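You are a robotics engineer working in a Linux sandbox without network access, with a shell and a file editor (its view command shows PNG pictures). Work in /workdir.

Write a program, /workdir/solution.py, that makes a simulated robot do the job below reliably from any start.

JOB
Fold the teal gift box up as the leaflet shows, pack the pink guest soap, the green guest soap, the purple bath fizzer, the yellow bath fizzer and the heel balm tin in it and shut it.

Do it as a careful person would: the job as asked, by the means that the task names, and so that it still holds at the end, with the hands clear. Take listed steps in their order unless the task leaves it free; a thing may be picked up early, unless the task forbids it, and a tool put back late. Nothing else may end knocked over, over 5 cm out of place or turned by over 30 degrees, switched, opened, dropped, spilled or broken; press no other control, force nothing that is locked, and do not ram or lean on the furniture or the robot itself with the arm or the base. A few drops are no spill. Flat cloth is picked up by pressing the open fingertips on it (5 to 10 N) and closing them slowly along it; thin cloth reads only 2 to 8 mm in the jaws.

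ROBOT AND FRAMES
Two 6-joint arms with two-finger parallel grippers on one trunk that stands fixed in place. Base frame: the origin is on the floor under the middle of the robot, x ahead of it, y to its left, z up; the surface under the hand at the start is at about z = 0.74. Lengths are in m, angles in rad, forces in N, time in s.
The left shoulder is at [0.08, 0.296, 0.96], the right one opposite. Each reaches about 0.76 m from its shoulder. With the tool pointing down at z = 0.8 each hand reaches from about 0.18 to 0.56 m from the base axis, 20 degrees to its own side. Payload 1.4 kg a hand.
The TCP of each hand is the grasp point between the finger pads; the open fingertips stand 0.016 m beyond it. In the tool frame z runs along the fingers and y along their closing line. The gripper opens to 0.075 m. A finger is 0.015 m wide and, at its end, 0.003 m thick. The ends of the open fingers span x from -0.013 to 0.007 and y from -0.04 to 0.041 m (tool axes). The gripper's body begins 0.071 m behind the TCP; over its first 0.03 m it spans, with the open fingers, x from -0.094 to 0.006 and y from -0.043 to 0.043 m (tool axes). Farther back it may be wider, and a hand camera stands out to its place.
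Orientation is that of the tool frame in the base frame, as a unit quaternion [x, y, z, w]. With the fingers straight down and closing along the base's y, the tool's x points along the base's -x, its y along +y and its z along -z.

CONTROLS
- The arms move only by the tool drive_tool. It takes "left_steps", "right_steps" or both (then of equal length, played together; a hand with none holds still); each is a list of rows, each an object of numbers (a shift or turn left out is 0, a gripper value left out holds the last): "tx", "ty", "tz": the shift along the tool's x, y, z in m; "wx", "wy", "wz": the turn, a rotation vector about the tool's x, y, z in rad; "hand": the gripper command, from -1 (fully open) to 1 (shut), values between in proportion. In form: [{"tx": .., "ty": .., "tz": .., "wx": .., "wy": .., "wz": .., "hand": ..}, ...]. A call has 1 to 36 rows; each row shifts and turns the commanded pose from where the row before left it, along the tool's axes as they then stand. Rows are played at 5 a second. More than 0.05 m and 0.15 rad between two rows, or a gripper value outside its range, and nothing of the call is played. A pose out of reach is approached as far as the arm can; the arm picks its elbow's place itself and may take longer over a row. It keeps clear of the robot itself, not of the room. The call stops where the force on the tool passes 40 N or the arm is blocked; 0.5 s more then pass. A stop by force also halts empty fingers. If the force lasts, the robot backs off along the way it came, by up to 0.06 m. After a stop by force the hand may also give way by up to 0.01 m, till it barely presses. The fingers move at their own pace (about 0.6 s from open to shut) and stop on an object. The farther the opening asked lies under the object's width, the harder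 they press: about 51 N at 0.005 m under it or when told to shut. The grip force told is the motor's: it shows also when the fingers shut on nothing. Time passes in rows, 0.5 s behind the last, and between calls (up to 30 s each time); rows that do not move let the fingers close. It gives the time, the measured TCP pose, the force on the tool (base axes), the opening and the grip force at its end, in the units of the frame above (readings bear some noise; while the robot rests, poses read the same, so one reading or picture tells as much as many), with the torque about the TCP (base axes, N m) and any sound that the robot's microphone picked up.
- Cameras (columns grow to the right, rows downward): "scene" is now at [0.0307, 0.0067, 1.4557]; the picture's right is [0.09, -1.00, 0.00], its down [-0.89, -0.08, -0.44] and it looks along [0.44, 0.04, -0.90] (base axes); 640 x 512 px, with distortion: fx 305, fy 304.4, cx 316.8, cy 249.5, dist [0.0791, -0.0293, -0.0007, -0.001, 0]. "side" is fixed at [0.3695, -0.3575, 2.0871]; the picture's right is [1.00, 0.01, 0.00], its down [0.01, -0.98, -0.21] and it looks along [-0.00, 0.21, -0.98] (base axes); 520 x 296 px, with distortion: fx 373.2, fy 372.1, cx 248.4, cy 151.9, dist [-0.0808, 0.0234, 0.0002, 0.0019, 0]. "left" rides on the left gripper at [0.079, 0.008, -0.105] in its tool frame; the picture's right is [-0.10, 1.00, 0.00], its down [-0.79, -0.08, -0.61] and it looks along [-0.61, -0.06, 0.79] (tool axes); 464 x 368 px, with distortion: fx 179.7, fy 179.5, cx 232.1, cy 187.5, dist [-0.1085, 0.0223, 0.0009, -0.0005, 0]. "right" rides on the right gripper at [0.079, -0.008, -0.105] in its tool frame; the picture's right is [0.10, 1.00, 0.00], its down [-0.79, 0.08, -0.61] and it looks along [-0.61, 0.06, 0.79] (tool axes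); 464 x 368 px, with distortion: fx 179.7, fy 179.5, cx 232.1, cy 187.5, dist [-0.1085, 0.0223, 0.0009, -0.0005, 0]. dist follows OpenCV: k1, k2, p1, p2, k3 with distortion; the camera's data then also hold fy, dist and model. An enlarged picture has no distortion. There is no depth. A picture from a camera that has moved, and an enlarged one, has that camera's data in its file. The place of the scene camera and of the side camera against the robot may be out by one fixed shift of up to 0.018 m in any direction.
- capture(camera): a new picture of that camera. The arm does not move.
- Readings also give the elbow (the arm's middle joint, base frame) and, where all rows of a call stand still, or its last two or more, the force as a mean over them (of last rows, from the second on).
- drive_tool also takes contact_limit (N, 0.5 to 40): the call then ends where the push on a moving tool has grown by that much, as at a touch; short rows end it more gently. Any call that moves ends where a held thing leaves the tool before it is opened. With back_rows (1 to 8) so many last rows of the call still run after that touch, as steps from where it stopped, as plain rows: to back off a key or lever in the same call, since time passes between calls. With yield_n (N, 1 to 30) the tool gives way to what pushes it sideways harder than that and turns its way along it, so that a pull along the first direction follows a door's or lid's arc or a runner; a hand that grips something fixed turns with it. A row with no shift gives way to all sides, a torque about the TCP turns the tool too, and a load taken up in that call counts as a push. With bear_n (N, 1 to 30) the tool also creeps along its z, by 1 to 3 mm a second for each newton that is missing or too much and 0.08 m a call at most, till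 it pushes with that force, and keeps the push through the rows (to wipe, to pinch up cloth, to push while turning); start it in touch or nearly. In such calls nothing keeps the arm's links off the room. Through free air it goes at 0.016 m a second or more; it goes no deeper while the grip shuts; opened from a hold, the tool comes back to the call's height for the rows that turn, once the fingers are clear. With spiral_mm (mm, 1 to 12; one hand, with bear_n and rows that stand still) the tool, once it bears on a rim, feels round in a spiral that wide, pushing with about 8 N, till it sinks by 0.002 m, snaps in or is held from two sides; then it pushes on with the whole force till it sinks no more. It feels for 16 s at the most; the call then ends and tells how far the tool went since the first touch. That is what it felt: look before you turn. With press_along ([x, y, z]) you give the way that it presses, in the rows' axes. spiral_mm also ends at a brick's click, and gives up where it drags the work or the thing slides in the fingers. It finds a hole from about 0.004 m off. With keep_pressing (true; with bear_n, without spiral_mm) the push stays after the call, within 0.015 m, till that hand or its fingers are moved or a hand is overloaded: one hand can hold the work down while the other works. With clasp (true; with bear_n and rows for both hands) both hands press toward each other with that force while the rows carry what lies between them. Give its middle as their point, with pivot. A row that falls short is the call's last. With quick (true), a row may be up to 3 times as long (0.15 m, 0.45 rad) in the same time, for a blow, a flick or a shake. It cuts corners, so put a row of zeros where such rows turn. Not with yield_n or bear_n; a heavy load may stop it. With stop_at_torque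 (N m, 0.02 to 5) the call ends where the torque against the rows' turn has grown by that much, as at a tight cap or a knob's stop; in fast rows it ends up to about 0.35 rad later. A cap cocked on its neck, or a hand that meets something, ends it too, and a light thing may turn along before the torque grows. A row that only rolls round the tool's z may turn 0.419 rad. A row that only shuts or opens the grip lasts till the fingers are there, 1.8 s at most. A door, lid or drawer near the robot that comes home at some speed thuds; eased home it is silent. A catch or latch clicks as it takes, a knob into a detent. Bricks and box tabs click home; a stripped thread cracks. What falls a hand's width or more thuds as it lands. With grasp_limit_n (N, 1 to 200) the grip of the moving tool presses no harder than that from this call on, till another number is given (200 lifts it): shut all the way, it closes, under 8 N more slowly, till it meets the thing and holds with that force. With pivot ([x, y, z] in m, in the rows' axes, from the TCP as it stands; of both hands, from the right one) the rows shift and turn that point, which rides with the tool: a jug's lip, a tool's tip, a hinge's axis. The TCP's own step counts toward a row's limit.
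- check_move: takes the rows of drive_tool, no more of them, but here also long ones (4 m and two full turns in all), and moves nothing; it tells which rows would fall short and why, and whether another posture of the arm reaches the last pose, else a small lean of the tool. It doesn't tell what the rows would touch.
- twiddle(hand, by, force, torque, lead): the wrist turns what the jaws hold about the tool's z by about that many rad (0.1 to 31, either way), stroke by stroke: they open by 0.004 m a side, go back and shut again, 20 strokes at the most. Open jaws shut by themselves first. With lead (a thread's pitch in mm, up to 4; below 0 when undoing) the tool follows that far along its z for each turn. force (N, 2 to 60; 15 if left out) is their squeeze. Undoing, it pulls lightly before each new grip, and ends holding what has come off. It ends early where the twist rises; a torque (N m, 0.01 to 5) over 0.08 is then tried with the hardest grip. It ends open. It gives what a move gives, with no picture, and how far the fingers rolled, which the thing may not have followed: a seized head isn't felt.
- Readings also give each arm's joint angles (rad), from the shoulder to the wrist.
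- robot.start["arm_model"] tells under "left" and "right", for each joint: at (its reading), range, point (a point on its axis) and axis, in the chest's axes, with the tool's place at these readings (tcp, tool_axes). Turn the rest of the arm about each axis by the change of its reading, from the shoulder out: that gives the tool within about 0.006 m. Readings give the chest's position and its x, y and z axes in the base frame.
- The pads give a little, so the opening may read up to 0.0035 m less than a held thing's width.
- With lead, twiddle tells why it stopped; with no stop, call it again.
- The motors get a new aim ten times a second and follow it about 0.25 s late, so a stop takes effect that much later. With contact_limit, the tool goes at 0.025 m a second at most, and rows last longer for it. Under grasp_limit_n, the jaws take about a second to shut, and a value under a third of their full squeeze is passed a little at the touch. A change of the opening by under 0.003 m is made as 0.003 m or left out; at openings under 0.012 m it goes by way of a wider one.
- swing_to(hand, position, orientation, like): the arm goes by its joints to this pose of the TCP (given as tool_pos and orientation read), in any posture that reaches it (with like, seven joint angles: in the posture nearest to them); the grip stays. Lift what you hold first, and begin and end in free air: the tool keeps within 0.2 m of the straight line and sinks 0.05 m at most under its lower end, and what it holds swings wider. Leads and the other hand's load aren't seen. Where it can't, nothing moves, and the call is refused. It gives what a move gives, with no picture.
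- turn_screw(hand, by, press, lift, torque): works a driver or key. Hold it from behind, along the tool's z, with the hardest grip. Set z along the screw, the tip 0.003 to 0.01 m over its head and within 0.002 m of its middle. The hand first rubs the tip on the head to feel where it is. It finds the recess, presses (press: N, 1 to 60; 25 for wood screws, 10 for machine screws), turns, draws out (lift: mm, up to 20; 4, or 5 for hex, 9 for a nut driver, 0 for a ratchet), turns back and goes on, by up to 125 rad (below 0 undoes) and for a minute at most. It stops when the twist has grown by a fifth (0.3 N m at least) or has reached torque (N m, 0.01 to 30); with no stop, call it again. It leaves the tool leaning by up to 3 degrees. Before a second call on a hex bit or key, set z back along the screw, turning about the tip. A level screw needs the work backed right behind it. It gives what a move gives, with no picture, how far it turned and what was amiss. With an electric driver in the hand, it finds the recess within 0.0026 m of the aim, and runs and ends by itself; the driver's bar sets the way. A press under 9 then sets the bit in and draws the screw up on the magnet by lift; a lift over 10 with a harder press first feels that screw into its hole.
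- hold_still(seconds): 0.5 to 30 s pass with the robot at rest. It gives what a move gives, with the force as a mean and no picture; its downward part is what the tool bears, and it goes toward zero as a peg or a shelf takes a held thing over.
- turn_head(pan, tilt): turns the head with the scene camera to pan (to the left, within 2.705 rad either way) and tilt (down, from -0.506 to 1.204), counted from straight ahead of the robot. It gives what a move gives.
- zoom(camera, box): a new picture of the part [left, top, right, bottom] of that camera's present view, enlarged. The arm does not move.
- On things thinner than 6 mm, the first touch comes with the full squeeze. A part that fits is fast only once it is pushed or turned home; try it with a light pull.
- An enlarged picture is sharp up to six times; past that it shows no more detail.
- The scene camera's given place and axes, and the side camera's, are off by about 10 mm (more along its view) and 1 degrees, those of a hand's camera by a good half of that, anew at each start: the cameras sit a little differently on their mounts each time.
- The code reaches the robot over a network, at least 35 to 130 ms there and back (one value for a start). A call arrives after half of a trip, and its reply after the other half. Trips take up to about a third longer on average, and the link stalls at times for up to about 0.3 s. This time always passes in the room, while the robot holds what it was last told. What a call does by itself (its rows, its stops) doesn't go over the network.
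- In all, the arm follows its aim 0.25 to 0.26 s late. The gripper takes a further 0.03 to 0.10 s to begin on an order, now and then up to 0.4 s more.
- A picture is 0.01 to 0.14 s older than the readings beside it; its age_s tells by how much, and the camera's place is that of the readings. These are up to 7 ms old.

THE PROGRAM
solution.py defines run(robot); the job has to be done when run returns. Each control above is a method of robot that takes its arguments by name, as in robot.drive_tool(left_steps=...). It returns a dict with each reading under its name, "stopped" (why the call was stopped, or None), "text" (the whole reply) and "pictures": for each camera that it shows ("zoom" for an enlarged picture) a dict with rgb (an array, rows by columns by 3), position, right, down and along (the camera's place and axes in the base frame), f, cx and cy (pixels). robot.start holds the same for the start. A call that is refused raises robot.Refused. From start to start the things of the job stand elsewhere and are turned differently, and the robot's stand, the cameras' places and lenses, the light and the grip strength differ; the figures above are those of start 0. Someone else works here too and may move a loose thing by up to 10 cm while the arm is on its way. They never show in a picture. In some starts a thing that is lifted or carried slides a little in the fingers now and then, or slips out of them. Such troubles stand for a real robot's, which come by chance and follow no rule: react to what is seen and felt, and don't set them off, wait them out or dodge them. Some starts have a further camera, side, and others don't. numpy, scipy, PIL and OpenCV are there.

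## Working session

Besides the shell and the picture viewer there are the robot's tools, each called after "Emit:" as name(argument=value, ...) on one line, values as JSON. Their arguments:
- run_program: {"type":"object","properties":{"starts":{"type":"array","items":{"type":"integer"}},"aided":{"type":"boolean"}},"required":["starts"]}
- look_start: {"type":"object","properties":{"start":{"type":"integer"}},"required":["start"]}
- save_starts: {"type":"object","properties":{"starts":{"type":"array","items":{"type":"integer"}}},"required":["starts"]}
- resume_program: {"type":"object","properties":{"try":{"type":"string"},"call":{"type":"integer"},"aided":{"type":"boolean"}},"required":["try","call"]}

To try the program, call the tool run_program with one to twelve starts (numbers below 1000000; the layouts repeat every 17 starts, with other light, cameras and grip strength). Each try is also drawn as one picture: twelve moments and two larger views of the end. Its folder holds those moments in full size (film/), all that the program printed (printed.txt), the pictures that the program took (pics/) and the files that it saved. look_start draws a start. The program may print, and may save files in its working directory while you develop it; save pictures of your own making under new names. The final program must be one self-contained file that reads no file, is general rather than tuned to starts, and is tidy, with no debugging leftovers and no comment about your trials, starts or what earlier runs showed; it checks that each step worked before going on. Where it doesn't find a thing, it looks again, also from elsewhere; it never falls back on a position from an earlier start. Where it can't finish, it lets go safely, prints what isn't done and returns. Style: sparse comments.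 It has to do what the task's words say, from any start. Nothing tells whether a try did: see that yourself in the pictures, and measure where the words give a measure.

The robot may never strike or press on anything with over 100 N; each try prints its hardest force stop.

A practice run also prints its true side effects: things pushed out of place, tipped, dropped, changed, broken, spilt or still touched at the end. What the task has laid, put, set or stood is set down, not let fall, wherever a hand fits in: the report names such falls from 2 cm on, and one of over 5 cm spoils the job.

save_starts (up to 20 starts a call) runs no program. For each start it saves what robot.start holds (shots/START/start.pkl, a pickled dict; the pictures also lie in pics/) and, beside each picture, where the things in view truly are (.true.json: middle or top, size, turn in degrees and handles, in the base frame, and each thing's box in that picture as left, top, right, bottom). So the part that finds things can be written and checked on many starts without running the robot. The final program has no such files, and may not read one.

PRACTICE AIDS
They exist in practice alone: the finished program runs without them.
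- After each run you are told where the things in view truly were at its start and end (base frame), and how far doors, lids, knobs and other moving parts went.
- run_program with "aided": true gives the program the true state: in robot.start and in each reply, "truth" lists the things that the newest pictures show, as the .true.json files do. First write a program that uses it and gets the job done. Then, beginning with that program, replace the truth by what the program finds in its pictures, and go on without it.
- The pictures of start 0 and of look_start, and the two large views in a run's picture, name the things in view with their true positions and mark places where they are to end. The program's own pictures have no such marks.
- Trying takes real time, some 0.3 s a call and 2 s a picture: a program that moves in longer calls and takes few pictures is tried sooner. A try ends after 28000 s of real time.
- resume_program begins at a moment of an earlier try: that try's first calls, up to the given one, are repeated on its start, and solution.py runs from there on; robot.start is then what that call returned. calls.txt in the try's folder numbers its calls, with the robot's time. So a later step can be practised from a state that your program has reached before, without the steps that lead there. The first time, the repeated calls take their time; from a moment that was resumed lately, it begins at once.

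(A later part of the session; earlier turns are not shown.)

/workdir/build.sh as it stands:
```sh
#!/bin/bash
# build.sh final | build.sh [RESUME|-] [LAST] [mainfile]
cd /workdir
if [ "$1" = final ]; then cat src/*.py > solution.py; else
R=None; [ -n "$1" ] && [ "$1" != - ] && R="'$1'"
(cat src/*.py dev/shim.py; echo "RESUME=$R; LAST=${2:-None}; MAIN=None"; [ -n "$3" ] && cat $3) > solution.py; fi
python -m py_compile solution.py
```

View /workdir/runs/100_start208/film.png

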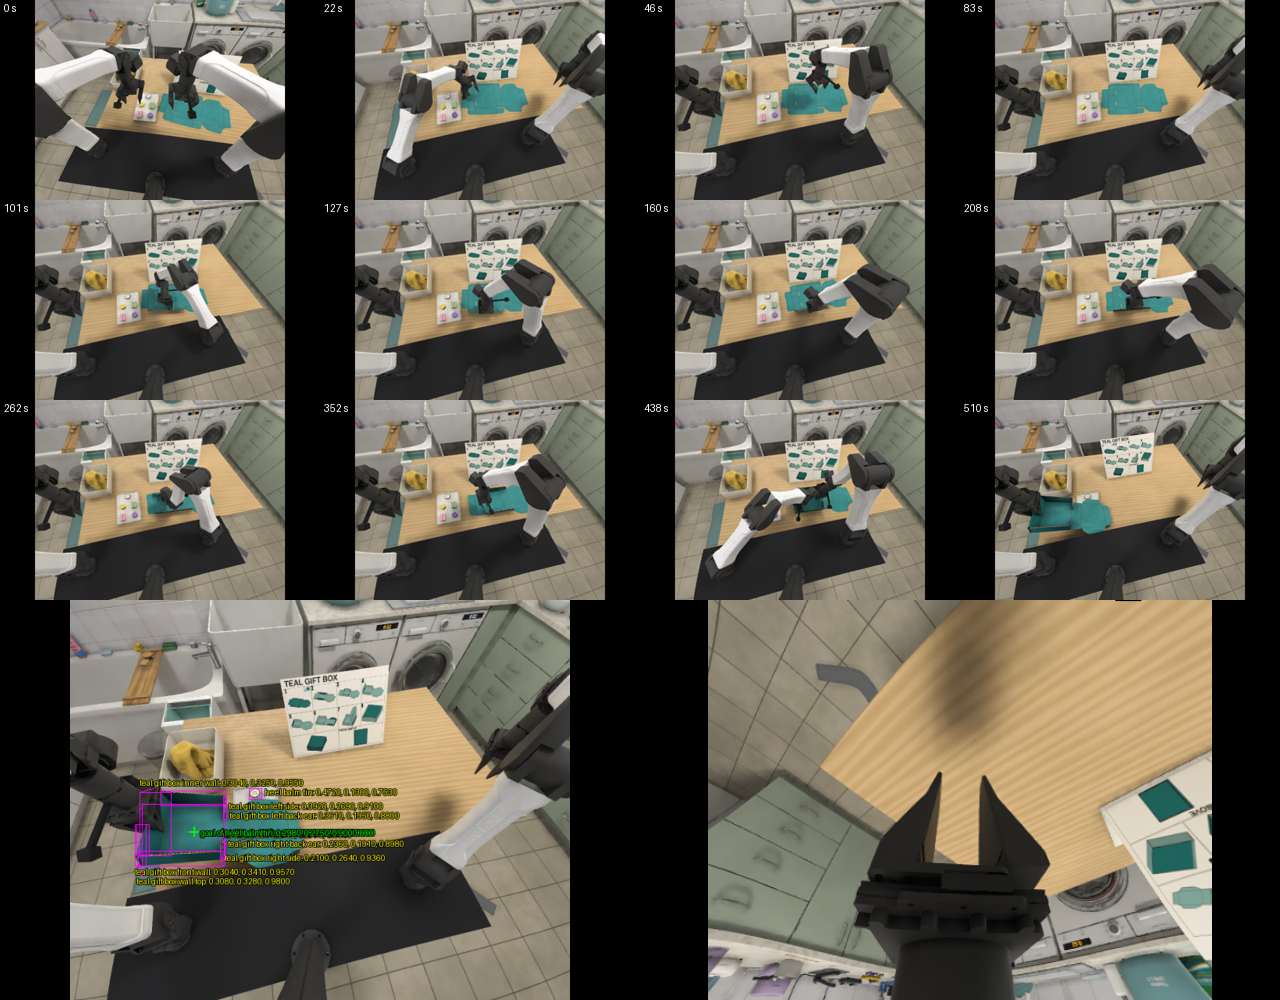

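```bash
cd /workdir && cp -r src src_100 && cat src/80_folder.py; cat dev/shim.py; cat tv.sh; cat sm.py
```

```text
def yz(angle):
    return np.array([0, cos(angle), sin(angle)])


def on_front(front, radius):
    """The point of the front wall where the left hand works, so far from its foot."""
    return np.array([-10, 81.6, 1.5]) + radius * yz(front)


def on_lid(back, lid, x, radius, above):
    """A point so far from the lid's hinge and so far off its inner face."""
    way = 180 - back - lid
    return np.array([x, -81.6, 1.5]) + 50.9 * yz(180 - back) + radius * yz(way) + above * yz(way - 90)


def on_flap(back, lid, flap, x, radius, outside=0):
    return on_lid(back, lid, x, 153 + radius * cos(flap) + outside * sin(flap),
                  radius * sin(flap) - outside * cos(flap))


def across_front(lean, pitch):
    """A hand that closes across the front wall, its fingers leaning toward the back wall and away from the robot."""
    return about(EX, -lean) @ tool(0, pitch)


def squeeze(y, lean=0, press=0, jaws=0):
    """The left hand low down on both the front wall and the inner one."""
    return At((-10, y, 17), across_front(lean, 28), jaws, -press * EZ)


FRONT_RANGES = ('front', 0, 95), ('inner', -50, 110)
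ON_BASE = At((0, -45, 4), across_front(-25, 15), 0)


class Folder(Creaser):
    """The leaflet's steps."""

    def fold_sides(self):
        ahead = self.box.moved(*NEAR_SIDE.hinge).at[0] - self.origin[0]
        self.fold_up(NEAR_SIDE._replace(back=np.interp(ahead, (340, 400), (-12, -30))) if ahead > 305 else FAR_SIDE, 62)
        if self.angles['near side'] < 82:
            self.carry(self.before_robot(405, -200, 0))
            self.fold_up(NEAR_SIDE, 76, 82)
        self.carry(self.before_robot(385, -200, -7))
        self.fold_up(FAR_SIDE, 76, 82)

    def fold_ears(self):
        # Once the ears stand, the hand no longer gets at the inner wall's crease.
        self.fold_up(INNER, 12)
        for place, sy in (('front', 1), ('back', -1)):
            for side in (FAR_SIDE, NEAR_SIDE):
                ear = side.name.replace('side', place + ' ear')
                self.persist(f'the {ear} does not stay in', lambda: self.angles[ear] >= 78,
                             lambda: self.turn_ear(side, ear, sy), (ear, -25, 110))

    def turn_ear(self, side, ear, sy):
        if sy > 0 and self.angles[ear] < 10:
            self.fold_up(side, 74)
        sx, start, lean = cos(side.bearing), self.angles[ear] - 3, 90 - self.angles[side.name]
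        radius = 42 if sx > 0 else 32

        def at(angle, jaws, press=0, height=35, lean=4):
            wall = about(EY, lean * sx)
            point = (91.5 * sx, 78.4 * sy, 1.5) + wall @ (-sx * radius * sin(angle), sy * radius * cos(angle), height)
            pitch = np.interp(height, (40, 85), (22, 8)) * (sx > 0)
            R = wall @ tool(camera=180 + sx * sy * (max(angle, 12) - 90)) @ about(EY, -pitch)
            return At(point, R, jaws, -press * EZ)

        self.approach('right', at(start, 44, height=85, lean=lean), 0)
        self.go(right=[at(start, 44, lean=lean)] + [at(start + 9, 0)] * 6 + [at(start + 15, 0)] * 2,
                swing=0.12, grip=45)
        if self.rig.opening('right') < 1:
            raise Snag('the ear is not in the jaws')
        self.go(right=[at(angle, 0, np.interp(angle, (12, 30), (2, 9))) for angle in np.linspace(start + 21, 152, 18)])
        self.rig.wait(4)
        self.go(right=[at(angle, 0, np.interp(angle, (85, 130), (0, 9))) for angle in np.linspace(152, 88, 9)]
                + [at(88, 30)] * 3 + [at(88, 30, height=85)])

    def hook(self):
        return self.angles['top'] + self.angles['inner']

    def raise_front(self):
        self.carry(self.before_robot(385, -200, -3))
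        self.persist('the top of the front wall takes no crease',
                     lambda: self.angles['front'] >= 9 and self.hook() >= 50, self.crease_top, *FRONT_RANGES)

    def lock_front(self):
        self.rig.clicks = 0
        self.persist('the tabs do not click into their slots',
                     lambda: self.rig.clicks >= 2 and self.angles['front'] >= 80, self.roll_over, *FRONT_RANGES)
        self.loose = {ear: (45, 110) for ear in ('far back ear', 'near back ear')}
        for locked in ('front', 'top', 'inner', 'far side', 'near side', 'far front ear', 'near front ear'):
            self.angles[locked] = 89.5
        self.look()

    def hold_base(self):
        if 'right' not in self.holding:
            self.approach('right', ON_BASE.shifted(80 * EZ), 0)
            self.go(right=[ON_BASE.shifted(10 * EZ)])
            self.holding.add('right')
            self.go(right=[ON_BASE, ON_BASE._replace(push=-24 * EZ)], pace=5)

    def crease_top(self):
        """Pulls the front wall up by the inner one, then bends it at the first of the two creases between them,
        which is the stiffer and would not give by itself."""
        def pinch(front, way, jaws, pull=0, radius=26):
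            R = across_front(90 - way, np.interp(way, (35, 60), (8, 25)))
            return At(on_front(front, 57.8) + radius * yz(way), R, jaws, pull * yz(front + 90))

        def deep(front, way, jaws, press=0, radius=-1):
            R = across_front(90 - way, np.interp(way, (45, 60, 105), (12, 20, 38)))
            return At(on_front(front, 50.8) + radius * yz(way), R, jaws, press * yz(front - 90))

        self.hold_base()
        front, way = self.angles['front'], self.angles['front'] + self.hook()
        if way < 35:
            way_in = [pinch(0, 40, 28)._replace(point=(-10, y, z) + 14 * yz(130))
                      for y, z in ((205, 60), (200, 12), (178, 7), (168, 10))] + [pinch(0, 40, 0)] * 6
        else:
            way_in = [pinch(front, way, 28, radius=85), pinch(front, way, 28)] + [pinch(front, way, 0)] * 6
        self.approach('left', way_in[0], 0)
        self.go(left=way_in[1:], grip=35)
        self.go(left=[pinch(5, 42, 0, 3), pinch(15, 48, 0, 4)] + [pinch(55, 66, 0, 4)] * 3 + [pinch(28, 50, 0)],
                pace=8, swing=0.12)
        self.go(left=[pinch(26, 48, 20)] * 3 + [deep(25, 48, 20, radius=15)] + [deep(25, 48, 20)] * 2
                + [deep(25, 48, 0)] * 6, pace=10)
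        self.go(left=[deep(20, 70, 0, 4), deep(14, 92, 0, 6)] + [deep(8, 112, 0, 8)] * 2, pace=5, swing=0.12)
        self.rig.wait(3)
        self.go(left=[deep(30, 114, 0, 2)] + [deep(60, 116, 0, -1)] * 2, pace=8)
        self.rig.wait(3)
        self.angles.update(front=18, top=49, inner=20)
        self.go(left=[deep(42, 100, 0)] + [deep(42, 100, 30)] * 3 + [deep(42, 100, 30, radius=75)], swing=0.12)

    def roll_over(self):
        """The outer finger raises the front wall, and the inner one rolls the inner wall down."""
        def under(front, radius, lean, jaws, push=(0, 0), gap=1.5):
            return At(on_front(front, radius) + gap * yz(front - 90) - jaws / 2 * yz(-lean),
                      across_front(lean, np.interp(lean, (30, 55), (25, 8))), jaws, (0, *push))

        self.hold_base()
        front = np.clip(self.angles['front'], 17, 70)
        self.approach('left', under(70, 125, 25, 75), 0)
        self.go(left=[under(front + 10, 85, 45, 75), under(front, 62, 52, 75, gap=10)])
        self.go(left=[under(front, 40, 52, 75, gap=min(front - 11, 10))], pace=10)
        self.rig.servo(self.box, 'left', [
            under(55, 40, 50, 75, (-2, 1)), under(72, 40, 48, 75, (-4, 1)), under(85, 39, 45, 75, (-5, 0)),
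            under(90, 38, 43, 52, (-5, 0)), under(90, 38, 34, 44, (-4, -2)), under(90, 37, 20, 42, (-3, -5)),
            under(90, 35, 10, 40, (-2, -7), 2.5), under(90, 30, 4, 36, (0, -8), 3), under(90, 24, 3, 28, (0, -7), 3),
            under(90, 19, 2, 27, (0, -5), 3)],
            most=15, pace=6, swing=0.08, ease=True)
        self.angles.update(front=50, top=45, inner=65)
        self.draw_home()
        self.seat_tabs()

    def draw_home(self):
        if self.tip('left')[2] > 42:
            # The inner wall rides on the ears; a squeeze at its top sets them back against the front wall.
            self.go(left=[squeeze(72, 0, 8)] * 4 + [squeeze(77, 0, 5)], grip=200)
        if self.tip('left')[2] > 20:
            self.go(left=[squeeze(71, 2, 7, 28)] * 8)
        way_home = [squeeze(y, lean) for y, lean in ((72, 1), (74, 5), (76, 8), (77, 7), (78, 3), (78, 0), (78, 0))]
        self.go(left=[squeeze(70, -4, 1.5)] * 3 + way_home, pace=3, swing=0.12, grip=200)
        for lean in (-5, 4, -6, 0) * 3:
            if self.rig.opening('left') > 10:
                self.go(left=[squeeze(78, lean, 3).shifted(-EZ)] * 3, swing=0.12)
        if not 6 < self.rig.opening('left') < 12:
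            raise Snag('the inner wall is not home')

    def seat_tabs(self):
        """The right hand presses on top of the wall while the left one eases its grip, till both tabs have clicked."""
        rig, at = self.rig, At((68, 76, 55), tool(145, 20, 110), 0)
        beside = at.backed(40).shifted(-150 * EY)
        way = [ON_BASE, ON_BASE.shifted(85 * EZ), beside._replace(turn=ON_BASE.turn), beside, at.backed(40)]
        self.go(left=[squeeze(78, 0, 3)] * 2, grip=15)
        self.go(right=way)
        rig.settle('right')
        for attempt in range(3):
            if attempt:
                self.draw_home()
            self.box = self.box.moved(0, self.tip('left')[1] - 78.5)
            self.go(right=[at.backed(10)])
            rig.settle('right')
            presses = [at._replace(push=-force * EZ) for force in (6, 15, 22)]
            rig.servo(self.box, 'right', [at.backed(4)] * 2 + presses, most=26, pace=4)
            self.go(left=[squeeze(78, 0, 3)] * 4, grip=5)
            self.go(left=[squeeze(78, jaws=28)] * 5, grip=200)
            self.go(right=[at._replace(push=-28 * EZ)] * 5 + [at.backed(1), at.backed(15)])
            if rig.clicks >= 2:
                break
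        else:
            self.go(right=way[::-1] + [ON_BASE._replace(push=-12 * EZ)], pace=15)
            raise Snag('the tabs are not in')
        self.angles.update(front=89, top=89, inner=90)
        self.go(right=[at.backed(40), beside])
        self.go(left=[squeeze(78, jaws=30).shifted(75 * EZ)])
        self.holding = set()
        rig.park('left')

    def fold_wing(self, wing):
        self.fold_up(wing, 70)
        self.persist(f'the {wing.name} does not stay up', lambda: self.angles[wing.name] >= 90,
                     lambda: self.flatten(wing._replace(camera=270 - wing.bearing)), (wing.name, 45, 120), tries=2)

    def fold_lid(self):
        self.fold_wing(FAR_WING)
        self.carry(self.before_robot(385, -170, 8))
        self.fold_wing(NEAR_WING)
        self.fold_up(FLAP, 48)
        self.fold_wing(NEAR_WING)
        self.carry(self.before_robot(395, -85, 0))
        self.fold_wing(FAR_WING)

    def nudge_ear(self, sx):
        at = At((45 * sx, -110, 35), tool(camera=220 if sx > 0 else 180), 0)
        self.approach('right', at, 55)
        self.go(right=[at.shifted(41 * EY)] * 3 + [at, at.backed(55)], pace=15)

    def raise_back(self):
        self.loose.update({'far wing': (80, 110), 'near wing': (80, 110), 'flap': (45, 95)})
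        for ear, sx in (('far back ear', 1), ('near back ear', -1)):
            self.persist(None, lambda: self.angles[ear] >= 83, lambda: self.nudge_ear(sx), (ear, 45, 110), tries=2)
        ranges = ('back', 0, 90), ('lid', -15, 30)
        self.persist('the lid does not stay off the table', lambda: self.lid_height() > 45, self.lift_lid, *ranges)
        self.persist('the back wall does not stay up', lambda: self.lid_height() > 100, self.push_back_up, *ranges)
        self.release()

    def lid_height(self):
        return on_lid(self.angles['back'], self.angles['lid'], 0, 135, 0)[2]

    def hold_front(self):
        if 'left' not in self.holding:
            at = At((-30, 78, 32), across_front(-1, 35), 0)
            self.approach('left', at._replace(jaws=30).shifted(45 * EZ), 0, 110)
            self.holding.add('left')
            self.go(left=[at._replace(jaws=30)] + [at] * 6 + [at._replace(push=-8 * EZ)], pace=25, grip=45)

    def lift_lid(self):
        """Lifts the lid by its flap, so that it stays high enough for a finger to get behind it."""
        def pinch(back, lid, flap, jaws, pull=0, radius=27):
            R = tool(90, 90 - back - lid - flap)
            return At(on_flap(back, lid, flap, -25, radius), R, jaws, pull * yz(90 - back - lid))

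        self.hold_front()
        now = self.angles['back'], self.angles['lid'], self.angles['flap']
        self.approach('right', pinch(*now, 30, radius=60), 30)
        self.go(right=[pinch(*now, 30)] + [pinch(*now, 0)] * 6, grip=20)
        self.go(right=[pinch(20, 5, 60, 0, 1.5), pinch(40, 8, 55, 0, 1.5), pinch(62, 8, 45, 0, 1.5)], pace=12)
        self.rig.wait(3)
        self.angles.update(back=24)
        self.go(right=[pinch(45, 3, 55, 0), pinch(27, 0, 60, 0)] + [pinch(27, 0, 60, 30)] * 3
                + [pinch(27, 0, 60, 30, radius=80)], pace=12)

    @staticmethod
    def behind(back, lid, radius, push=0, gap=4, drag=0):
        """The shut right hand with its tip on the outside of the lid."""
        way = 180 - back - lid
        return At(on_lid(back, lid, 0, radius, -gap), tool(90, 38), 0, push * (yz(way - 90) - drag * yz(way)))

    def way_behind(self):
        back, lid = self.angles['back'], self.angles['lid']
        near = self.behind(back, lid, 135, gap=35)
        return [At((-20, -315, 170), tool(90, 10), 0), At((-10, -320, max(near.point[2], 70)), tool(90, 30), 0), near]

    def get_behind(self):
        self.approach('right', self.way_behind()[0], 0)
        self.go(right=self.way_behind()[1:])

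    def push_back_up(self):
        behind = self.behind
        self.hold_front()
        self.get_behind()
        self.go(right=[behind(self.angles['back'] + 12, 2, 132, 0.5, 12), behind(54, 4, 132, 1),
                       behind(70, 6, 132, 1.5), behind(88, 9, 130, 2), behind(90, 14, 130, 2.3)], pace=10)
        self.rig.wait(4)
        self.angles.update(back=38, lid=0)
        self.go(right=[behind(70, 3, 135), behind(45, 0, 138)] + self.way_behind()[::-1], pace=15)

    def shut_lid(self):
        pressed = False

        def attempt():
            nonlocal pressed
            tucked = self.lid_turn() >= 160
            if tucked:
                self.press_lid()
            else:
                self.tuck_flap()
            pressed = tucked

        self.persist('the lid does not stay shut', lambda: pressed and self.lid_turn() >= 177.5, attempt,
                     ('back', 20, 92), ('lid', -10, 96), ('flap', 45, 95), tries=7)

    def lid_turn(self):
        return self.angles['back'] + self.angles['lid']

    def bring_lid_over(self):
        """The right hand pushes the lid over the box, which the left one keeps from sliding."""
        stop = At((-10, 85, 44), tool(-90, 60), 0)
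        self.approach('left', stop.shifted(15 * EY), 45, 95)
        self.go(left=[stop])
        self.holding.add('left')
        self.get_behind()
        back, lid = self.angles['back'], self.angles['lid']
        for to_back, to_lid, radius, push in ((70, 3, 136, 1), (88, 6, 132, 1.8), (90, 20, 126, 2.3),
                                              (90, 35, 118, 2.3), (90, 55, 108, 2.3)):
            self.go(right=[self.behind(max(back, to_back), max(lid, to_lid), radius, push, drag=0.4)], pace=10)
        self.angles.update(back=88, lid=55)
        self.loose.update(back=(20, 95), lid=(-10, 100))
        if self.fit(self.rig.zoom(self.corners(), 35), ['lid']) and self.lid_turn() < 133:
            raise Snag('the lid has caught on something')
        self.go(left=[stop.shifted((0, 40, 11))])

    def tuck_flap(self):
        """The left hand bends the flap in and leads it down behind the inner wall; the right one backs the box."""
        rig = self.rig

        def span(point, push=(0, 0), lean=23, jaws=49, finger=1):
            R = across_front(lean, 20)
            return At(point - finger * jaws / 2 * R[:, 1], R, jaws, (0, *push), finger * jaws / 2)

        def flap(lid, angle, gap=2.5):
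            return on_flap(90, lid, angle, -10, 28, gap)

        def backing(y, z, push=0):
            return At((0, y, z), tool(90, 38), 0, push * EY)

        def feel_box():
            self.box = self.box.moved(0, self.tip('right')[1] + 84.5)

        self.bring_lid_over()
        self.go(left=[span(point, lean=40) for point in ((-10, 135, 135), flap(55, 60, 20), flap(55, 60, 10))])
        rig.settle('left')
        self.go(left=[span(flap(56, 70), (-0.7, -1.5), 40)] * 2, pace=5)
        self.go(right=[backing(-40, 120), backing(-105, 70), backing(-100, 42),
                       backing(-85, 42), backing(-85, 42, 0.5)], pace=15)
        self.go(left=[span(flap(60, 88), (-2, -1), 28)] * 2, right=[backing(-85, 42, 1.5)] * 2, pace=5, swing=0.12)
        feel_box()
        self.go(left=[span((-10, 66, 93), (-2.5, -1))], right=[backing(-85, 42, 2.5)] * 2, pace=5)
        feel_box()
        rig.servo(self.box, 'left', [span((-10, 66, z), (-2.5, -2)) for z in (86, 76, 66, 56)], pace=5)
        self.angles.update(back=87, lid=92, flap=88)
        self.go(left=[span((-10, 72, 56), (-1, -2), 12, 53), span((-10, 76, 57), (0, -2), 0, 56)],
                pace=4, swing=0.05, ease=True)
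        self.go(left=[span((-10, 20, 54), (0, -4), -3, 56, -1)] * 2, right=[backing(-87, 42)] * 2, swing=0.05)
        rig.wait(4)
        away = [span((-10, y, z), (0, 0), lean, 56, -1) for y, z, lean in ((22, 72, 0), (60, 120, 12), (220, 150, 12))]
        self.go(left=away, right=[backing(-100, 44), backing(-280, 100)], pace=15)
        self.holding = set()

    def press_lid(self):
        def at(height, press=0):
            return At((0, 45, height), tool(90, 15), 0, -press * EZ)

        self.approach('right', at(85), 25)
        self.rig.servo(self.box, 'right', [at(70, 1), at(62, 2), at(57, 2.5), at(57, 2.5)], most=6, pace=4)
        self.rig.wait(2)
        self.angles.update(back=87, lid=93, flap=88)
        self.go(right=[at(58), at(90)], pace=10)
        self.rig.park('right')


import pickle, io, sys, time, traceback
np.set_printoptions(suppress=True,linewidth=200,precision=1)
TN={'front wall':'front','right side':'near side','left side':'far side','right front ear':'near front ear','left front ear':'far front ear','right back ear':'near back ear','left back ear':'far back ear','wall top':'top','inner wall':'inner','back wall':'back','lid':'lid','lid flap':'flap','right lid wing':'near wing','left lid wing':'far wing'}
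sh=lambda n:''.join(w[0] for w in n.split()) if ' ' in n else n
D=dict(n=0,truth={},told={},tie=None); LOG=[]; JOB=[]; TR=[]
I=lambda v:','.join(f'{e:.0f}' for e in np.array(v)+0.0)
def tr(*a):
    TR.append(' '.join(map(str,a)))
def tbox():
    b=D['truth'].get('')
    return b and Frame(b['centre'][0]*1000,b['centre'][1]*1000,b['yaw']%360-180)
def where():
    f=sys._getframe(1); out=[]
    while f:
        if isinstance(f.f_locals.get('self'),Bench) and not f.f_code.co_name.startswith(('_','<','go')): out.append(f.f_code.co_name)
        f=f.f_back
    return out[0] if out else ''
def wrap(cls,name):
    def deco(f):
        old=getattr(cls,name); setattr(cls,name,lambda s,*a,**k:f(old,s,*a,**k))
    return deco
@wrap(Rig,'call')
def _(old,s,control,**kw):
    r=old(s,control,**kw); D['n']+=1
    T={t['name'].replace('teal gift box','').strip():t for t in r.get('truth') or []}; D['truth'].update(T); D['fresh']=set(T)
    j=JOB[0]
    LOG.append(dict(n=D['n'],name=control,kw=kw,r={k:v for k,v in r.items() if k!='pictures' or control in('zoom','capture')},fix=s.scene_shift,bal=s.balance,box=j.box and (*j.box.at[:2],j.box.yaw),ang=dict(j.angles),loose=set(j.loose),pose={h:a.pose for h,a in s.arms.items()},err={h:a.error for h,a in s.arms.items()}))
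    new={sh(TN[k]):t['now'] for k,t in sorted(T.items()) if k in TN and abs(t['now']-D['told'].get(sh(TN[k]),0))>1.5}; D['told'].update(new)
    txt=' '.join(f'{k}={v:.0f}' for k,v in new.items())
    if '' in T:
        b=tbox(); t=f"[{I([*b.at[:2],b.yaw])} t{T['']['tilt']}]"
        if t!=D.get('tb'): D['tb']=t; txt=t+' '+txt
    ex=' | '.join(l for l in r['text'].split('\n') if not l.startswith(('t:','left_','right_','chest','head pan','left joints allow','right joints allow','stops so far')))[:170] if control in('drive_tool','hold_still') else ''
    F=j.box or ROOM
    hs=' '.join(f"{h[0]} {I(F.local(a.tip))} e={I(F.R.T@(a.tip-s.goals[h].point)*1000)} F={I(F.R.T@a.force)} w={a.width*1000:.1f}/{s.reply[h+'_grasp_force']:.0f}" for h,a in s.arms.items() if h+'_steps' in kw or kw.get('hand')==h)
    tr(f"#{D['n']} {where()} {'' if control=='drive_tool' else control}",hs,txt,ex)
    return r
@wrap(Rig,'plan')
def _(old,s,hand,frame,way,*a):
    rows=old(s,hand,frame,way,*a)
    if CHECK: CHECK(s,hand,rows)
    return rows
CHECK=None
@wrap(BoxFit,'misfit')
def _(old,s):
    m=old(s)
    if not s.doubt: TR[-1]+=f' glance={m:.3f}'; return m
    G,A=s.state(); T={TN[k]:t['now'] for k,t in D['truth'].items() if k in TN}; b=tbox(); e=''
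    if b and '' in D['fresh']:
        if D['tie'] is None: D['tie']=(G.at,b.at,b.yaw-G.yaw)
        g0,b0,dy=D['tie']; e='err'+str(np.r_[(about(EZ,dy)@(G.at-g0)+b0-b.at)[:2],G.yaw+dy-b.yaw])
    tr(f"   fit {I([*G.at[:2],G.yaw])} moved{s.x[:3]} {e} mis={m:.3f} d={max(s.doubt['x'],s.doubt['y']):.1f}",' '.join(f"{sh(k)}{A[k]:.0f}"+(f"/{T[k]:.0f}" if k in T and abs(T[k]-A[k])>2.5 else '')+('?' if s.doubt[k]>3 else '') for k in s.loose))
    return m
@wrap(Arm,'learn')
def _(old,s,A,y,cov):
    k=np.repeat([1000,57.3],3) if len(y)==6 else 1; pre=y-A@s.error; old(s,A,y,cov); tr('   learn',pre*k,(y-A@s.error)*k)
class P(pickle.Pickler):
    def persistent_id(s,o):
        if isinstance(o,type) and globals().get(o.__name__) is o and o.__module__==Rig.__module__: return o.__name__
        if o is JOB[0].rig.robot: return 'ROBOT'
class U(pickle.Unpickler):
    def persistent_load(s,n): return globals()[n]
def mark(name):
    j=JOB[0]; j.rig.wait(0.5); P(open(f'mark_{D["n"]}.pkl','wb')).dump((j,D,name)); tr('MARK',name,D['n'],'t',j.rig.reply['t'])
    print(f"{name}@{D['n']}",end=' ')
def run(robot):
    global ROBOT
    ROBOT=robot; first=0
    if RESUME:
        j,d,first=min((U(open(f'/workdir/runs/{r}.pkl','rb')).load() for r in RESUME.split(',')),key=lambda m:abs(m[0].rig.reply['t']-robot.start['t'])); D.update(d)
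    else: j=Job(Rig(robot))
    JOB.append(j)
    try:
        if MAIN: MAIN(j)
        else:
            for k,(name,step) in list(enumerate(j.steps()))[first:LAST]:
                step(); mark(k+1)
    except (Snag,Stuck) as e:
        print('GAVE UP',D['n'],repr(e)); tr('GAVE UP',repr(e))
    except Exception as e: print('CRASH',D['n'],repr(e)); tr(traceback.format_exc()[-1500:])
    finally:
        pickle.dump(LOG,open('log.pkl','wb')); open('trace.txt','w').write('\n'.join(TR)+'\n')
#!/bin/bash
# tv.sh RUN from to [width] : trace between marks without the approach lines
sed -n "/^MARK $2 /,/^MARK $3 /p" runs/$1/trace.txt | sed 's/stops so far: [0-9]*, the hardest at [0-9]* N//; s/moved\[[^]]*\] //; s/ d=[0-9.]*//' | grep -v "approach\|zoom  *$\|hold_still  *$" | cut -c1-${4:-140}
# sm.py RUNPREFIX : compact summary of traces
import sys,glob,re
for d in sorted(glob.glob(f'/workdir/runs/{sys.argv[1]}*')):
    try: T=open(d+'/trace.txt').read().split('\n')
    except: continue
    seq=[];last=None;out=[]
    A=dict(lift='L',wedge='W',bend_over='B',flatten='F',slide='s',turn_ear='e',crease_top='C',roll_over='R',press='t',seat_tabs='K',draw_home='h',nudge_ear='n',lift_lid='U',push_back_up='P',pick='k',put='p',tuck_flap='T',press_lid='D',slide_tray='y',push_box='x',release='!',search='?')
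    for l in T:
        w=l.split()
        if l.startswith('MARK'): seq.append('|'); last=None
        if not l.startswith('#') or len(w)<2: continue
        if w[1]!=last and w[1] in A: seq.append(A[w[1]])
        last=w[1]
        m=re.search(r'(stopped in row \d+ \(\w+ hand\): (?!.*left the tool).{12,45}|out of reach.*\(row (.{20,50})|the \w+ \w+ leant.*|[^ ]*thud.{0,30})',l)
        if m: out.append(f'{w[0]} {w[1]} {(m[2] or m[1]).replace("stopped in row","r").replace("the force on the tool passed its limit","F")}'[:75])
    tf=[l for l in T if ' tuck_flap ' in l]
    fl=[int(x) for l in tf for x in re.findall(r'flap=(\d+)',l)]; ld=[x for l in tf for x in re.findall(r' lid=(\d+)',l)]
    end={k:(re.findall(rf' {k}=(-?\d+)','\n'.join(T)) or ['-'])[-1] for k in('back','lid')}
    fit=[l for l in T if l.startswith('   fit')][-1].split()[-2:]
    print(d.split('/')[-1],''.join(seq),'flapmax',max(fl,default=0),'lid',ld[-1:],end,fit)
    for o in out[:6]: print('    ',o)
```

```bash
cd /workdir && ls runs/100_start208 runs/100_start208/pics | head -80; sed -n 195,265p runs/100_start208/calls.txt | cut -c1-200; cat rp.py | head -40
```

```text
runs/100_start208:
calls.txt
film
film.png
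pics
printed.txt
solution.py

runs/100_start208/pics:
000_left.json
000_left.png
000_right.json
000_right.png
000_scene.json
000_scene.png
000_side.json
000_side.png
005_scene.json
005_scene.png
006_zoom.json
006_zoom.png
010_left.json
010_left.png
011_zoom.json
011_zoom.png
014_left.json
014_left.png
015_zoom.json
015_zoom.png
019_left.json
019_left.png
020_zoom.json
020_zoom.png
023_left.json
023_left.png
027_left.json
027_left.png
031_left.json
031_left.png
034_zoom.json
034_zoom.png
037_right.json
037_right.png
038_zoom.json
038_zoom.png
042_right.json
042_right.png
043_zoom.json
043_zoom.png
047_right.json
047_right.png
048_zoom.json
048_zoom.png
052_right.json
052_right.png
055_right.json
055_right.png
059_right.json
059_right.png
062_right.json
062_right.png
066_right.json
066_right.png
069_zoom.json
069_zoom.png
070_zoom.json
070_zoom.png
071_zoom.json
071_zoom.png
072_scene.json
072_scene.png
073_zoom.json
073_zoom.png
075_zoom.json
075_zoom.png
085_zoom.json
085_zoom.png
088_zoom.json
088_zoom.png
098_zoom.json
195 359.4 s drive_tool
196 362.2 s drive_tool
197 366.8 s drive_tool
198 371.4 s hold_still
199 375.0 s drive_tool
200 375.1 s zoom
201 378.7 s drive_tool
202 378.9 s zoom
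203 381.5 s drive_tool
204 386.2 s drive_tool
205 390.8 s hold_still
206 394.2 s drive_tool
207 394.3 s zoom
208 398.4 s drive_tool
209 398.5 s zoom
210 399.6 s drive_tool
211 401.2 s drive_tool
212 402.8 s drive_tool
213 406.8 s drive_tool
214 410.2 s drive_tool
215 410.3 s zoom
216 414.1 s drive_tool
217 414.2 s zoom
218 415.5 s drive_tool
219 418.1 s drive_tool
220 421.7 s drive_tool
221 421.9 s zoom
222 423.7 s drive_tool
223 426.9 s drive_tool
224 430.7 s drive_tool
225 435.0 s drive_tool
226 438.2 s drive_tool
227 441.8 s hold_still
228 444.1 s drive_tool
229 447.7 s hold_still
230 450.3 s drive_tool
231 450.4 s zoom
232 453.4 s drive_tool
233 453.5 s zoom
234 455.1 s drive_tool
235 456.7 s drive_tool
236 458.4 s drive_tool
237 459.7 s drive_tool
238 461.6 s drive_tool
239 462.8 s drive_tool
240 464.0 s drive_tool
241 465.1 s drive_tool
242 466.4 s drive_tool
243 467.9 s drive_tool
244 469.1 s drive_tool
245 470.1 s drive_tool
246 471.4 s drive_tool
247 474.5 s drive_tool
248 477.2 s drive_tool
249 478.2 s drive_tool
250 478.3 s zoom
251 481.4 s drive_tool
252 484.8 s drive_tool
253 486.0 s drive_tool
254 486.1 s zoom
255 486.2 s zoom
256 490.2 s drive_tool
257 490.3 s zoom
258 496.1 s drive_tool
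259 499.5 s drive_tool
260 499.6 s zoom
261 505.0 s drive_tool
262 505.1 s zoom
263 506.6 s capture
264 506.8 s zoom
265 509.8 s zoom
# rp.py RUN call... : the reply's text beyond the readings
import pickle,sys,glob
L=pickle.load(open(glob.glob(f'/workdir/runs/{sys.argv[1]}/log.pkl')[0],'rb'))
for e in L:
    if e['n'] in map(int,sys.argv[2:]):
        print(e['n'],e['name'],{k:len(v) if isinstance(v,list) else v for k,v in e['kw'].items()},' | '.join(l for l in e['r']['text'].split('\n') if not l.startswith(('t:','left_','right_','chest','head pan','left joints allow','right joints allow','stops so')))[:520])
```

```bash
cd /workdir && cat src/60_rig.py src/70_bench.py
```

```text
class At(NamedTuple):
    """A waypoint: the point between the fingertips, the hand's turn, the opening (None keeps it), the force to
    push with, and how far along the closing line that force acts."""
    point: np.ndarray
    turn: np.ndarray
    jaws: float = None
    push: np.ndarray = (0, 0, 0)
    finger: float = 0

    def shifted(self, by):
        return self._replace(point=np.add(self.point, by))

    def backed(self, distance):
        return self.shifted(-distance * self.turn[:, 2])


PARKED = {'left': At((300, 350, 200), tool(), 30), 'right': At((300, -580, 190), tool(camera=135), 30)}


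class Rig:
    """The robot: both arms, driven through waypoints, and its cameras."""

    def __init__(self, robot):
        self.robot, self.reply = robot, robot.start
        self.arms = {hand: Arm(hand, robot.start) for hand in HANDS}
        self.goals = {hand: At(arm.tip, arm.pose[1], 1000 * arm.width) for hand, arm in self.arms.items()}
        self.adrift = set()
        self.clicks = 0
        self.scene, self.scene_shift = None, np.zeros(6)
        self.balance = {camera: np.ones(3) for camera in HANDS + ('scene',)}

    def call(self, control, **arguments):
        reply = getattr(self.robot, control)(**arguments)
        self.clicks += str(reply.get('heard')).count('click')
        if 'left_tool_pos' in reply:
            self.reply = reply
            for arm in self.arms.values():
                arm.update(reply)
        return reply

    def wait(self, seconds):
        self.call('hold_still', seconds=seconds)

    def opening(self, hand):
        return 1000 * self.arms[hand].width

    def overview(self):
        self.scene = View(self.call('capture', camera='scene')['pictures']['scene'], self.balance['scene'])
        self.scene.shift(self.scene_shift)
        return self.scene

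    def zoom(self, points, margin):
        """An enlarged scene picture of these points and so many mm round them."""
        self.scene.shift(self.scene_shift)
        uv = self.scene.project(np.vstack([points + np.r_[corner, 0] for corner in oblong(margin / 500)]))[0]
        size = np.array(self.scene.rgb.shape[1::-1])
        half = min((np.ptp(uv, axis=0) / size).max(), 1) * size / 2
        middle = np.clip((uv.min(0) + uv.max(0)) / 2, half, size - half)
        reply = self.call('zoom', camera='scene', box=[int(v) for v in np.r_[middle - half, middle + half]])
        view = View(reply['pictures']['zoom'], self.balance['scene'])
        view.shift(self.scene_shift)
        return view

    def hand_view(self, hand):
        self.wait(0.5)
        view = View(self.call('capture', camera=hand)['pictures'][hand], self.balance[hand])
        self.arms[hand].place_camera(view)
        return view

    def balance_on_box(self, camera, view):
        """Takes a camera's colour cast out, going by the box's teal."""
        teal = view.rgb[is_teal(view.rgb)]
        if len(teal) > 2000:
            teal = np.median(teal, axis=0)
            self.balance[camera] = self.balance[camera] * (0.47, 1, 1) * teal[1] / teal

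    def plan(self, hand, frame, way, pace, swing, ease):
        """The commanded pose and opening for each row."""
        arm, rows, q = self.arms[hand], [], self.arms[hand].q
        for at in way:
            old = self.goals[hand]
            new = self.goals[hand] = At(frame.world(at.point), frame.R @ at.turn,
                                        old.jaws if at.jaws is None else at.jaws, frame.R @ at.push, at.finger)
            spin = rotvec(old.turn.T @ new.turn)
            changes = 1000 * (new.point - old.point) / pace, spin / swing, (new.push - old.push) / 3
            n = max(1, int(np.ceil(np.linalg.norm(changes, axis=1).max() - 1e-6)))
            for t in np.arange(1, n + 1) / n:
                point, _, jaws, push, finger = (np.add(a, t * np.subtract(b, a)) for a, b in zip(old, new))
                aim, q = arm.aim_tip(point, old.turn @ turn(t * spin), q, push, finger)
                rows.append((aim, jaws if ease and at.jaws is not None else at.jaws))
        return rows

    def go(self, frame, pace=30, swing=0.145, grip=None, ease=False, **ways):
        """Takes one hand or both through their waypoints, at pace mm and swing rad a row at most. The jaws get
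        their new opening at once, or bit by bit with ease, and press with grip newtons at most."""
        plans = {hand: self.plan(hand, frame, way, pace, swing, ease) for hand, way in ways.items()}
        options = {} if grip is None else {'grasp_limit_n': grip}
        n, k, slips = max(map(len, plans.values())), 0, 0
        while k < n:
            rows, reached = {hand + '_steps': [] for hand in plans}, []
            while k < n and len(reached) < 36:
                targets = {hand: plan[min(k, len(plan) - 1)] for hand, plan in plans.items()}
                steps = {hand: self.arms[hand].step_to(aim) for hand, (aim, _) in targets.items()}
                excess = max(1, *(np.linalg.norm(step.reshape(2, 3).T / (0.048, 0.148), axis=0).max()
                                  for step in steps.values()))
                for hand, (_, jaws) in targets.items():
                    rows[hand + '_steps'].append(self.arms[hand].row(steps[hand] / excess, jaws))
                k += int(excess == 1)
                reached.append(k)
            reply = self.call('drive_tool', **rows, **options)
            trouble = reply['stopped'] or ('hand out of reach' in reply['text'] and 'a pose is out of reach')
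            if trouble:
                # A stop resets the command of both hands to about where they are.
                for hand, arm in self.arms.items():
                    plans.setdefault(hand, [(arm.aim, None)])
                    arm.aim = arm.read
                self.adrift = set(HANDS)
                row, slips = re.search(r'row (\d+)', reply['text']), slips + 1
                harmless = 'left the tool' in trouble or re.search(r'at its end.*short by 0\.0[01]', reply['text'])
                if not harmless or not row or slips > 12:
                    for hand, arm in self.arms.items():
                        self.goals[hand] = At(arm.tip, arm.pose[1], self.goals[hand].jaws)
                    raise Snag(trouble)
                k = min(reached[min(int(row[1]), len(reached)) - 1], n - 1)

    def settle(self, hand):
        """Brings a hand in free air onto its goal, against the friction in its joints."""
        arm = self.arms[hand]
        aim = arm.aim
        if hand in self.adrift:
            with suppress(self.robot.Refused):
                self.call('swing_to', hand=hand, position=aim[0].tolist(),
                          orientation=Rot.from_matrix(aim[1]).as_quat().tolist(),
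                          like=list(self.reply[hand + '_joint angles']))
                self.adrift.discard(hand)
        q = arm.inverse(*aim, arm.q)[0]
        for _ in range(2):
            if np.linalg.norm(arm.tip - self.goals[hand].point) < 0.0015:
                return
            lag = np.clip(q - arm.inverse(*arm.read, arm.q)[0], -0.025, 0.025)
            poses = [arm.forward(q + lag)[:2]] * 4 + [aim]
            self.call('drive_tool', **{hand + '_steps': [arm.row(arm.step_to(pose)) for pose in poses]})

    def servo(self, frame, hand, way, most=14, extra=(0, 0, 0), **options):
        """Like go, but what the hand falls short at one waypoint is made up for by pushing harder at the next."""
        arm = self.arms[hand]
        for at in way:
            push = np.add(at.push, extra)
            push = push * min(1, most / max(np.linalg.norm(push), 1e-9))
            self.go(frame, **{hand: [at._replace(push=push)]}, **options)
            (p, R), goal, finger = arm.pose, self.goals[hand], at.finger / 1000 * EY
            short = goal.point + goal.turn @ finger - p - R @ (TIP + finger)
            extra = push - at.push + 0.8 * frame.R.T @ np.linalg.solve(arm.compliance(TIP + finger), short)
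        return extra

    def travel(self, frame, hand, at, height=90):
        """Up to a height that clears the work, across with the wrist turning through its middle, and down."""
        old = self.goals[hand]
        start, R = frame.local(old.point), frame.R.T @ old.turn
        above = [point + max(height - point[2], 0) * EZ for point in (start, np.array(at.point, float))]
        way = [At(above[0], R), At(above[1], at.turn, at.jaws), at]
        if np.linalg.norm(rotvec(R.T @ at.turn)) > 2:
            way.insert(1, At((above[0] + above[1]) / 2, frame.R.T @ tool(0, 10), at.jaws))
        self.go(frame, grip=200, **{hand: way})

    def parked(self, hand):
        return np.linalg.norm(self.goals[hand].point - ROOM.world(PARKED[hand].point)) < 0.03

    def park(self, *hands, height=120):
        for hand in hands:
            if not self.parked(hand):
                self.travel(ROOM, hand, PARKED[hand], height)

    def let_go(self, *hands):
        """Stops pushing, opens the jaws a little and draws the fingers straight back."""
        for hand in hands:
            arm = self.arms[hand]
            here = At(ROOM.local(arm.tip), arm.pose[1], min(self.opening(hand) + 16, 75))
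            rise = np.clip(170 - here.point[2], 0, 40) * EZ
            way = [here] * 4 + [here.backed(10).shifted(rise / 2), here.backed(25).shifted(rise)]
            if not self.parked(hand):
                with suppress(Snag):
                    self.go(ROOM, pace=12, grip=200, **{hand: way})


SIGHTS = {'right': [((370, -250, 130), tool(0, 0, 200)), ((310, -370, 70), tool(0, 25, 250)),
                    ((440, -370, 70), tool(0, 0, 110)), ((420, -180, 70), tool(90, 20, 200)),
                    ((310, -170, 60), tool(0, 30, 270)), ((460, -200, 60), tool(0, 0, 270)),
                    ((380, -70, 70), tool(90, 30, 270)), ((400, -170, 70), tool(180, 10, 150))],
          'left': [((385, -70, 100), tool(-45, 20, 135)), ((310, -50, 70), tool(0, 25, 90)),
                   ((440, -60, 70), tool(-90, 30, 180)), ((370, -140, 70), tool(-60, 35, 200)),
                   ((395, 20, 70), tool(0, 0, 150)), ((345, -115, 70), tool(-50, 30, 60))]}


class Bench:
    """What is known of the table, and the looking that keeps it up to date."""

    def __init__(self, rig):
        self.rig = rig
        self.box, self.angles, self.loose = None, dict.fromkeys(PANELS, 0.0), {}
        self.tray, self.table, self.spots = None, None, {}
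        self.origin = np.zeros(2)
        self.holding = set()

    def find_box(self):
        """Finds the flat blank and, by its known shape, corrects the scene camera's place and colours."""
        rig = self.rig
        rig.park(*HANDS)
        for pan, tilt in ((-0.2, 1.05), (-0.5, 0.95), (0.2, 0.95)):
            rig.call('turn_head', pan=pan, tilt=tilt)
            self.box = spot_box(rig.overview(), self.angles)
            if self.box:
                rig.balance_on_box('scene', rig.scene)
                view = rig.zoom(self.corners(), 50)
                self.fit(view)
                if fit_camera(view, self.box) is not None:
                    rig.scene_shift = view.moved
                    return
        raise Stuck('the flat teal box is not in sight')

    def calibrate(self, hand):
        """Learns where the hand truly is from what its camera sees of its own fingers and of the flat blank."""
        rig, arm = self.rig, self.rig.arms[hand]
        for _ in range(3):
            box, sightings, tips = self.box, 0, []
            arm.forget()
            for i, (point, R) in enumerate(SIGHTS[hand]):
                rig.travel(ROOM, hand, At(point, R, 75 if i < 3 else 0), 60)
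                view = rig.hand_view(hand)
                rig.balance_on_box(hand, view)
                spread = fit_camera(view, box)
                if spread is not None:
                    arm.learn(arm.camera_basis(view), view.moved, spread + np.diag(np.repeat([0.0007, 0.003], 3)) ** 2)
                    sightings += 1
                if i < 3:
                    view = View(rig.call('zoom', camera=hand, box=[140, 115, 324, 235])['pictures']['zoom'])
                    tips += [pair for pair in [fingertips(view)] if pair is not None]
                if i == 2 and tips:
                    arm.learn_seat(view, np.median(tips, axis=0))
            offset = 1000 * arm.offset(arm.q)[0][:2]
            rig.park(hand)
            self.look()
            if tips and sightings >= 4 and self.box.apart(box) < 3:
                self.origin += offset / len(HANDS)
                return
        raise Stuck(f'the {hand} hand cannot get its bearings on the box')

    def before_robot(self, x, y, yaw):
        """A frame at this place as the arms reckon it."""
        return Frame(*self.origin + (x, y), yaw)

    def corners(self):
        placed = fold(self.angles)
        return self.box.world(np.vstack([corners @ placed[name][0].T + placed[name][1] for name, corners, *_ in FACES]))

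    def clearance(self):
        return self.box.local(self.corners())[:, 2].max() + 35

    def compare(self, view):
        return BoxFit(view, self.box, self.angles, self.loose, self.table.decoys(view) if self.table else 0)

    def fit(self, view, creases=(), doubt=np.inf):
        fit = self.compare(view)
        fit.refine(16, 3)
        fit.refine(8, 3)
        if len(creases) > 1:
            fit.scan(creases[:2], 15)
        for blur in (4, 2):
            for name in creases:
                fit.scan([name], 3)
            fit.refine(blur)
        worst = max([4 * fit.doubt['x'], 4 * fit.doubt['y']] + [fit.doubt[name] for name in creases[:1]])
        if fit.misfit() > 0.02 or worst > doubt:
            return False
        self.box, self.angles = fit.state()
        return True

    def look(self, *ranges):
        """Finds the box anew, searching each crease named in ranges between two angles. Where that fails, the
        hands that hold nothing get out of the way for a wider look."""
        rig, creases = self.rig, [name for name, *_ in ranges]
        self.loose.update({name: bounds for name, *bounds in ranges})
        if self.fit(rig.zoom(self.corners(), 35), creases, 3):
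            return
        rig.park(*(hand for hand in HANDS if hand not in self.holding), height=self.clearance())
        if self.fit(rig.zoom(self.corners(), 60), creases):
            return
        for self.box in (self.box, spot_box(rig.overview(), self.angles) or self.box):
            if self.fit(rig.zoom(self.corners(), 100), creases + [name for name in self.loose if name not in creases]):
                return
        raise Stuck('the box cannot be made out')

    def find_treats(self, near, reach):
        self.rig.park('left', height=95)
        view = self.rig.zoom(ROOM.world([np.r_[near, 0]]), reach)
        for treat in TREATS:
            self.spots[treat] = find_treat(view, treat, near, reach) or self.search(treat)

    def search(self, treat):
        """Looks for a treat all over the table, then down into the box and round it with the left hand."""
        rig = self.rig
        for near in np.array([(x, y) for y in (80, -180, 340, -440) for x in (330, 580)]):
            spot = find_treat(rig.zoom(ROOM.world([np.r_[near, 0]]), 170), treat, near, 140)
            if spot and not self.table.blocked[self.table.cell(spot.at)]:
                return spot
        for near in (self.box.at[:2] + (0, 40), np.array([400, 60]), np.array([400, 220])):
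            rig.travel(ROOM, 'left', At(np.r_[near, 130], tool(-30, 20, 150), 75), 130)
            spot = find_treat(rig.hand_view('left'), treat, near, 130)
            rig.park('left')
            if spot:
                return spot
        raise Stuck(f'the {treat.name} is not in sight')

    def find_tray(self, near):
        self.rig.park('left', height=95)
        for shift in ((0, 0), (0, -100), (0, 100), (100, 0), (-100, 0)):
            self.tray = find_tray(self.rig.zoom(ROOM.world([np.r_[near + shift, 0]]), 240), near + shift)
            if self.tray:
                return
        raise Stuck('the tray is not in sight')

    def go(self, **arguments):
        self.rig.go(self.box, **arguments)

    def tip(self, hand):
        return self.box.local(self.rig.arms[hand].tip)

    def approach(self, hand, at, gap=60, height=None):
        """Brings a hand along its fingers to a waypoint in free air, after a glance that the box is still there."""
        rig, hover = self.rig, at.backed(gap)
        rig.park(*set(HANDS) - self.holding - {hand}, height=max(self.clearance(), 95) if hand == 'left' else 95)
        rig.travel(self.box, hand, hover, height or self.clearance())
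        if self.compare(rig.zoom(self.corners(), 35)).misfit() > 0.02:
            self.look()
            rig.travel(self.box, hand, hover, height or self.clearance())
        if gap:
            self.go(**{hand: [at.backed(15), at]})
        rig.settle(hand)

    def release(self):
        self.rig.let_go(*sorted(HANDS, key=lambda hand: hand in self.holding))
        self.holding = set()

    def persist(self, trouble, done, attempt, *ranges, tries=4):
        """Repeats an attempt, and a look at what came of it, till the thing is done."""
        for _ in range(tries):
            if done():
                return
            try:
                attempt()
            except Snag:
                self.release()
            self.look(*ranges)
        if trouble and not done():
            raise Stuck(trouble)
```

```bash
cd /workdir && ./build.sh - 7
```

```text
(no output)
```

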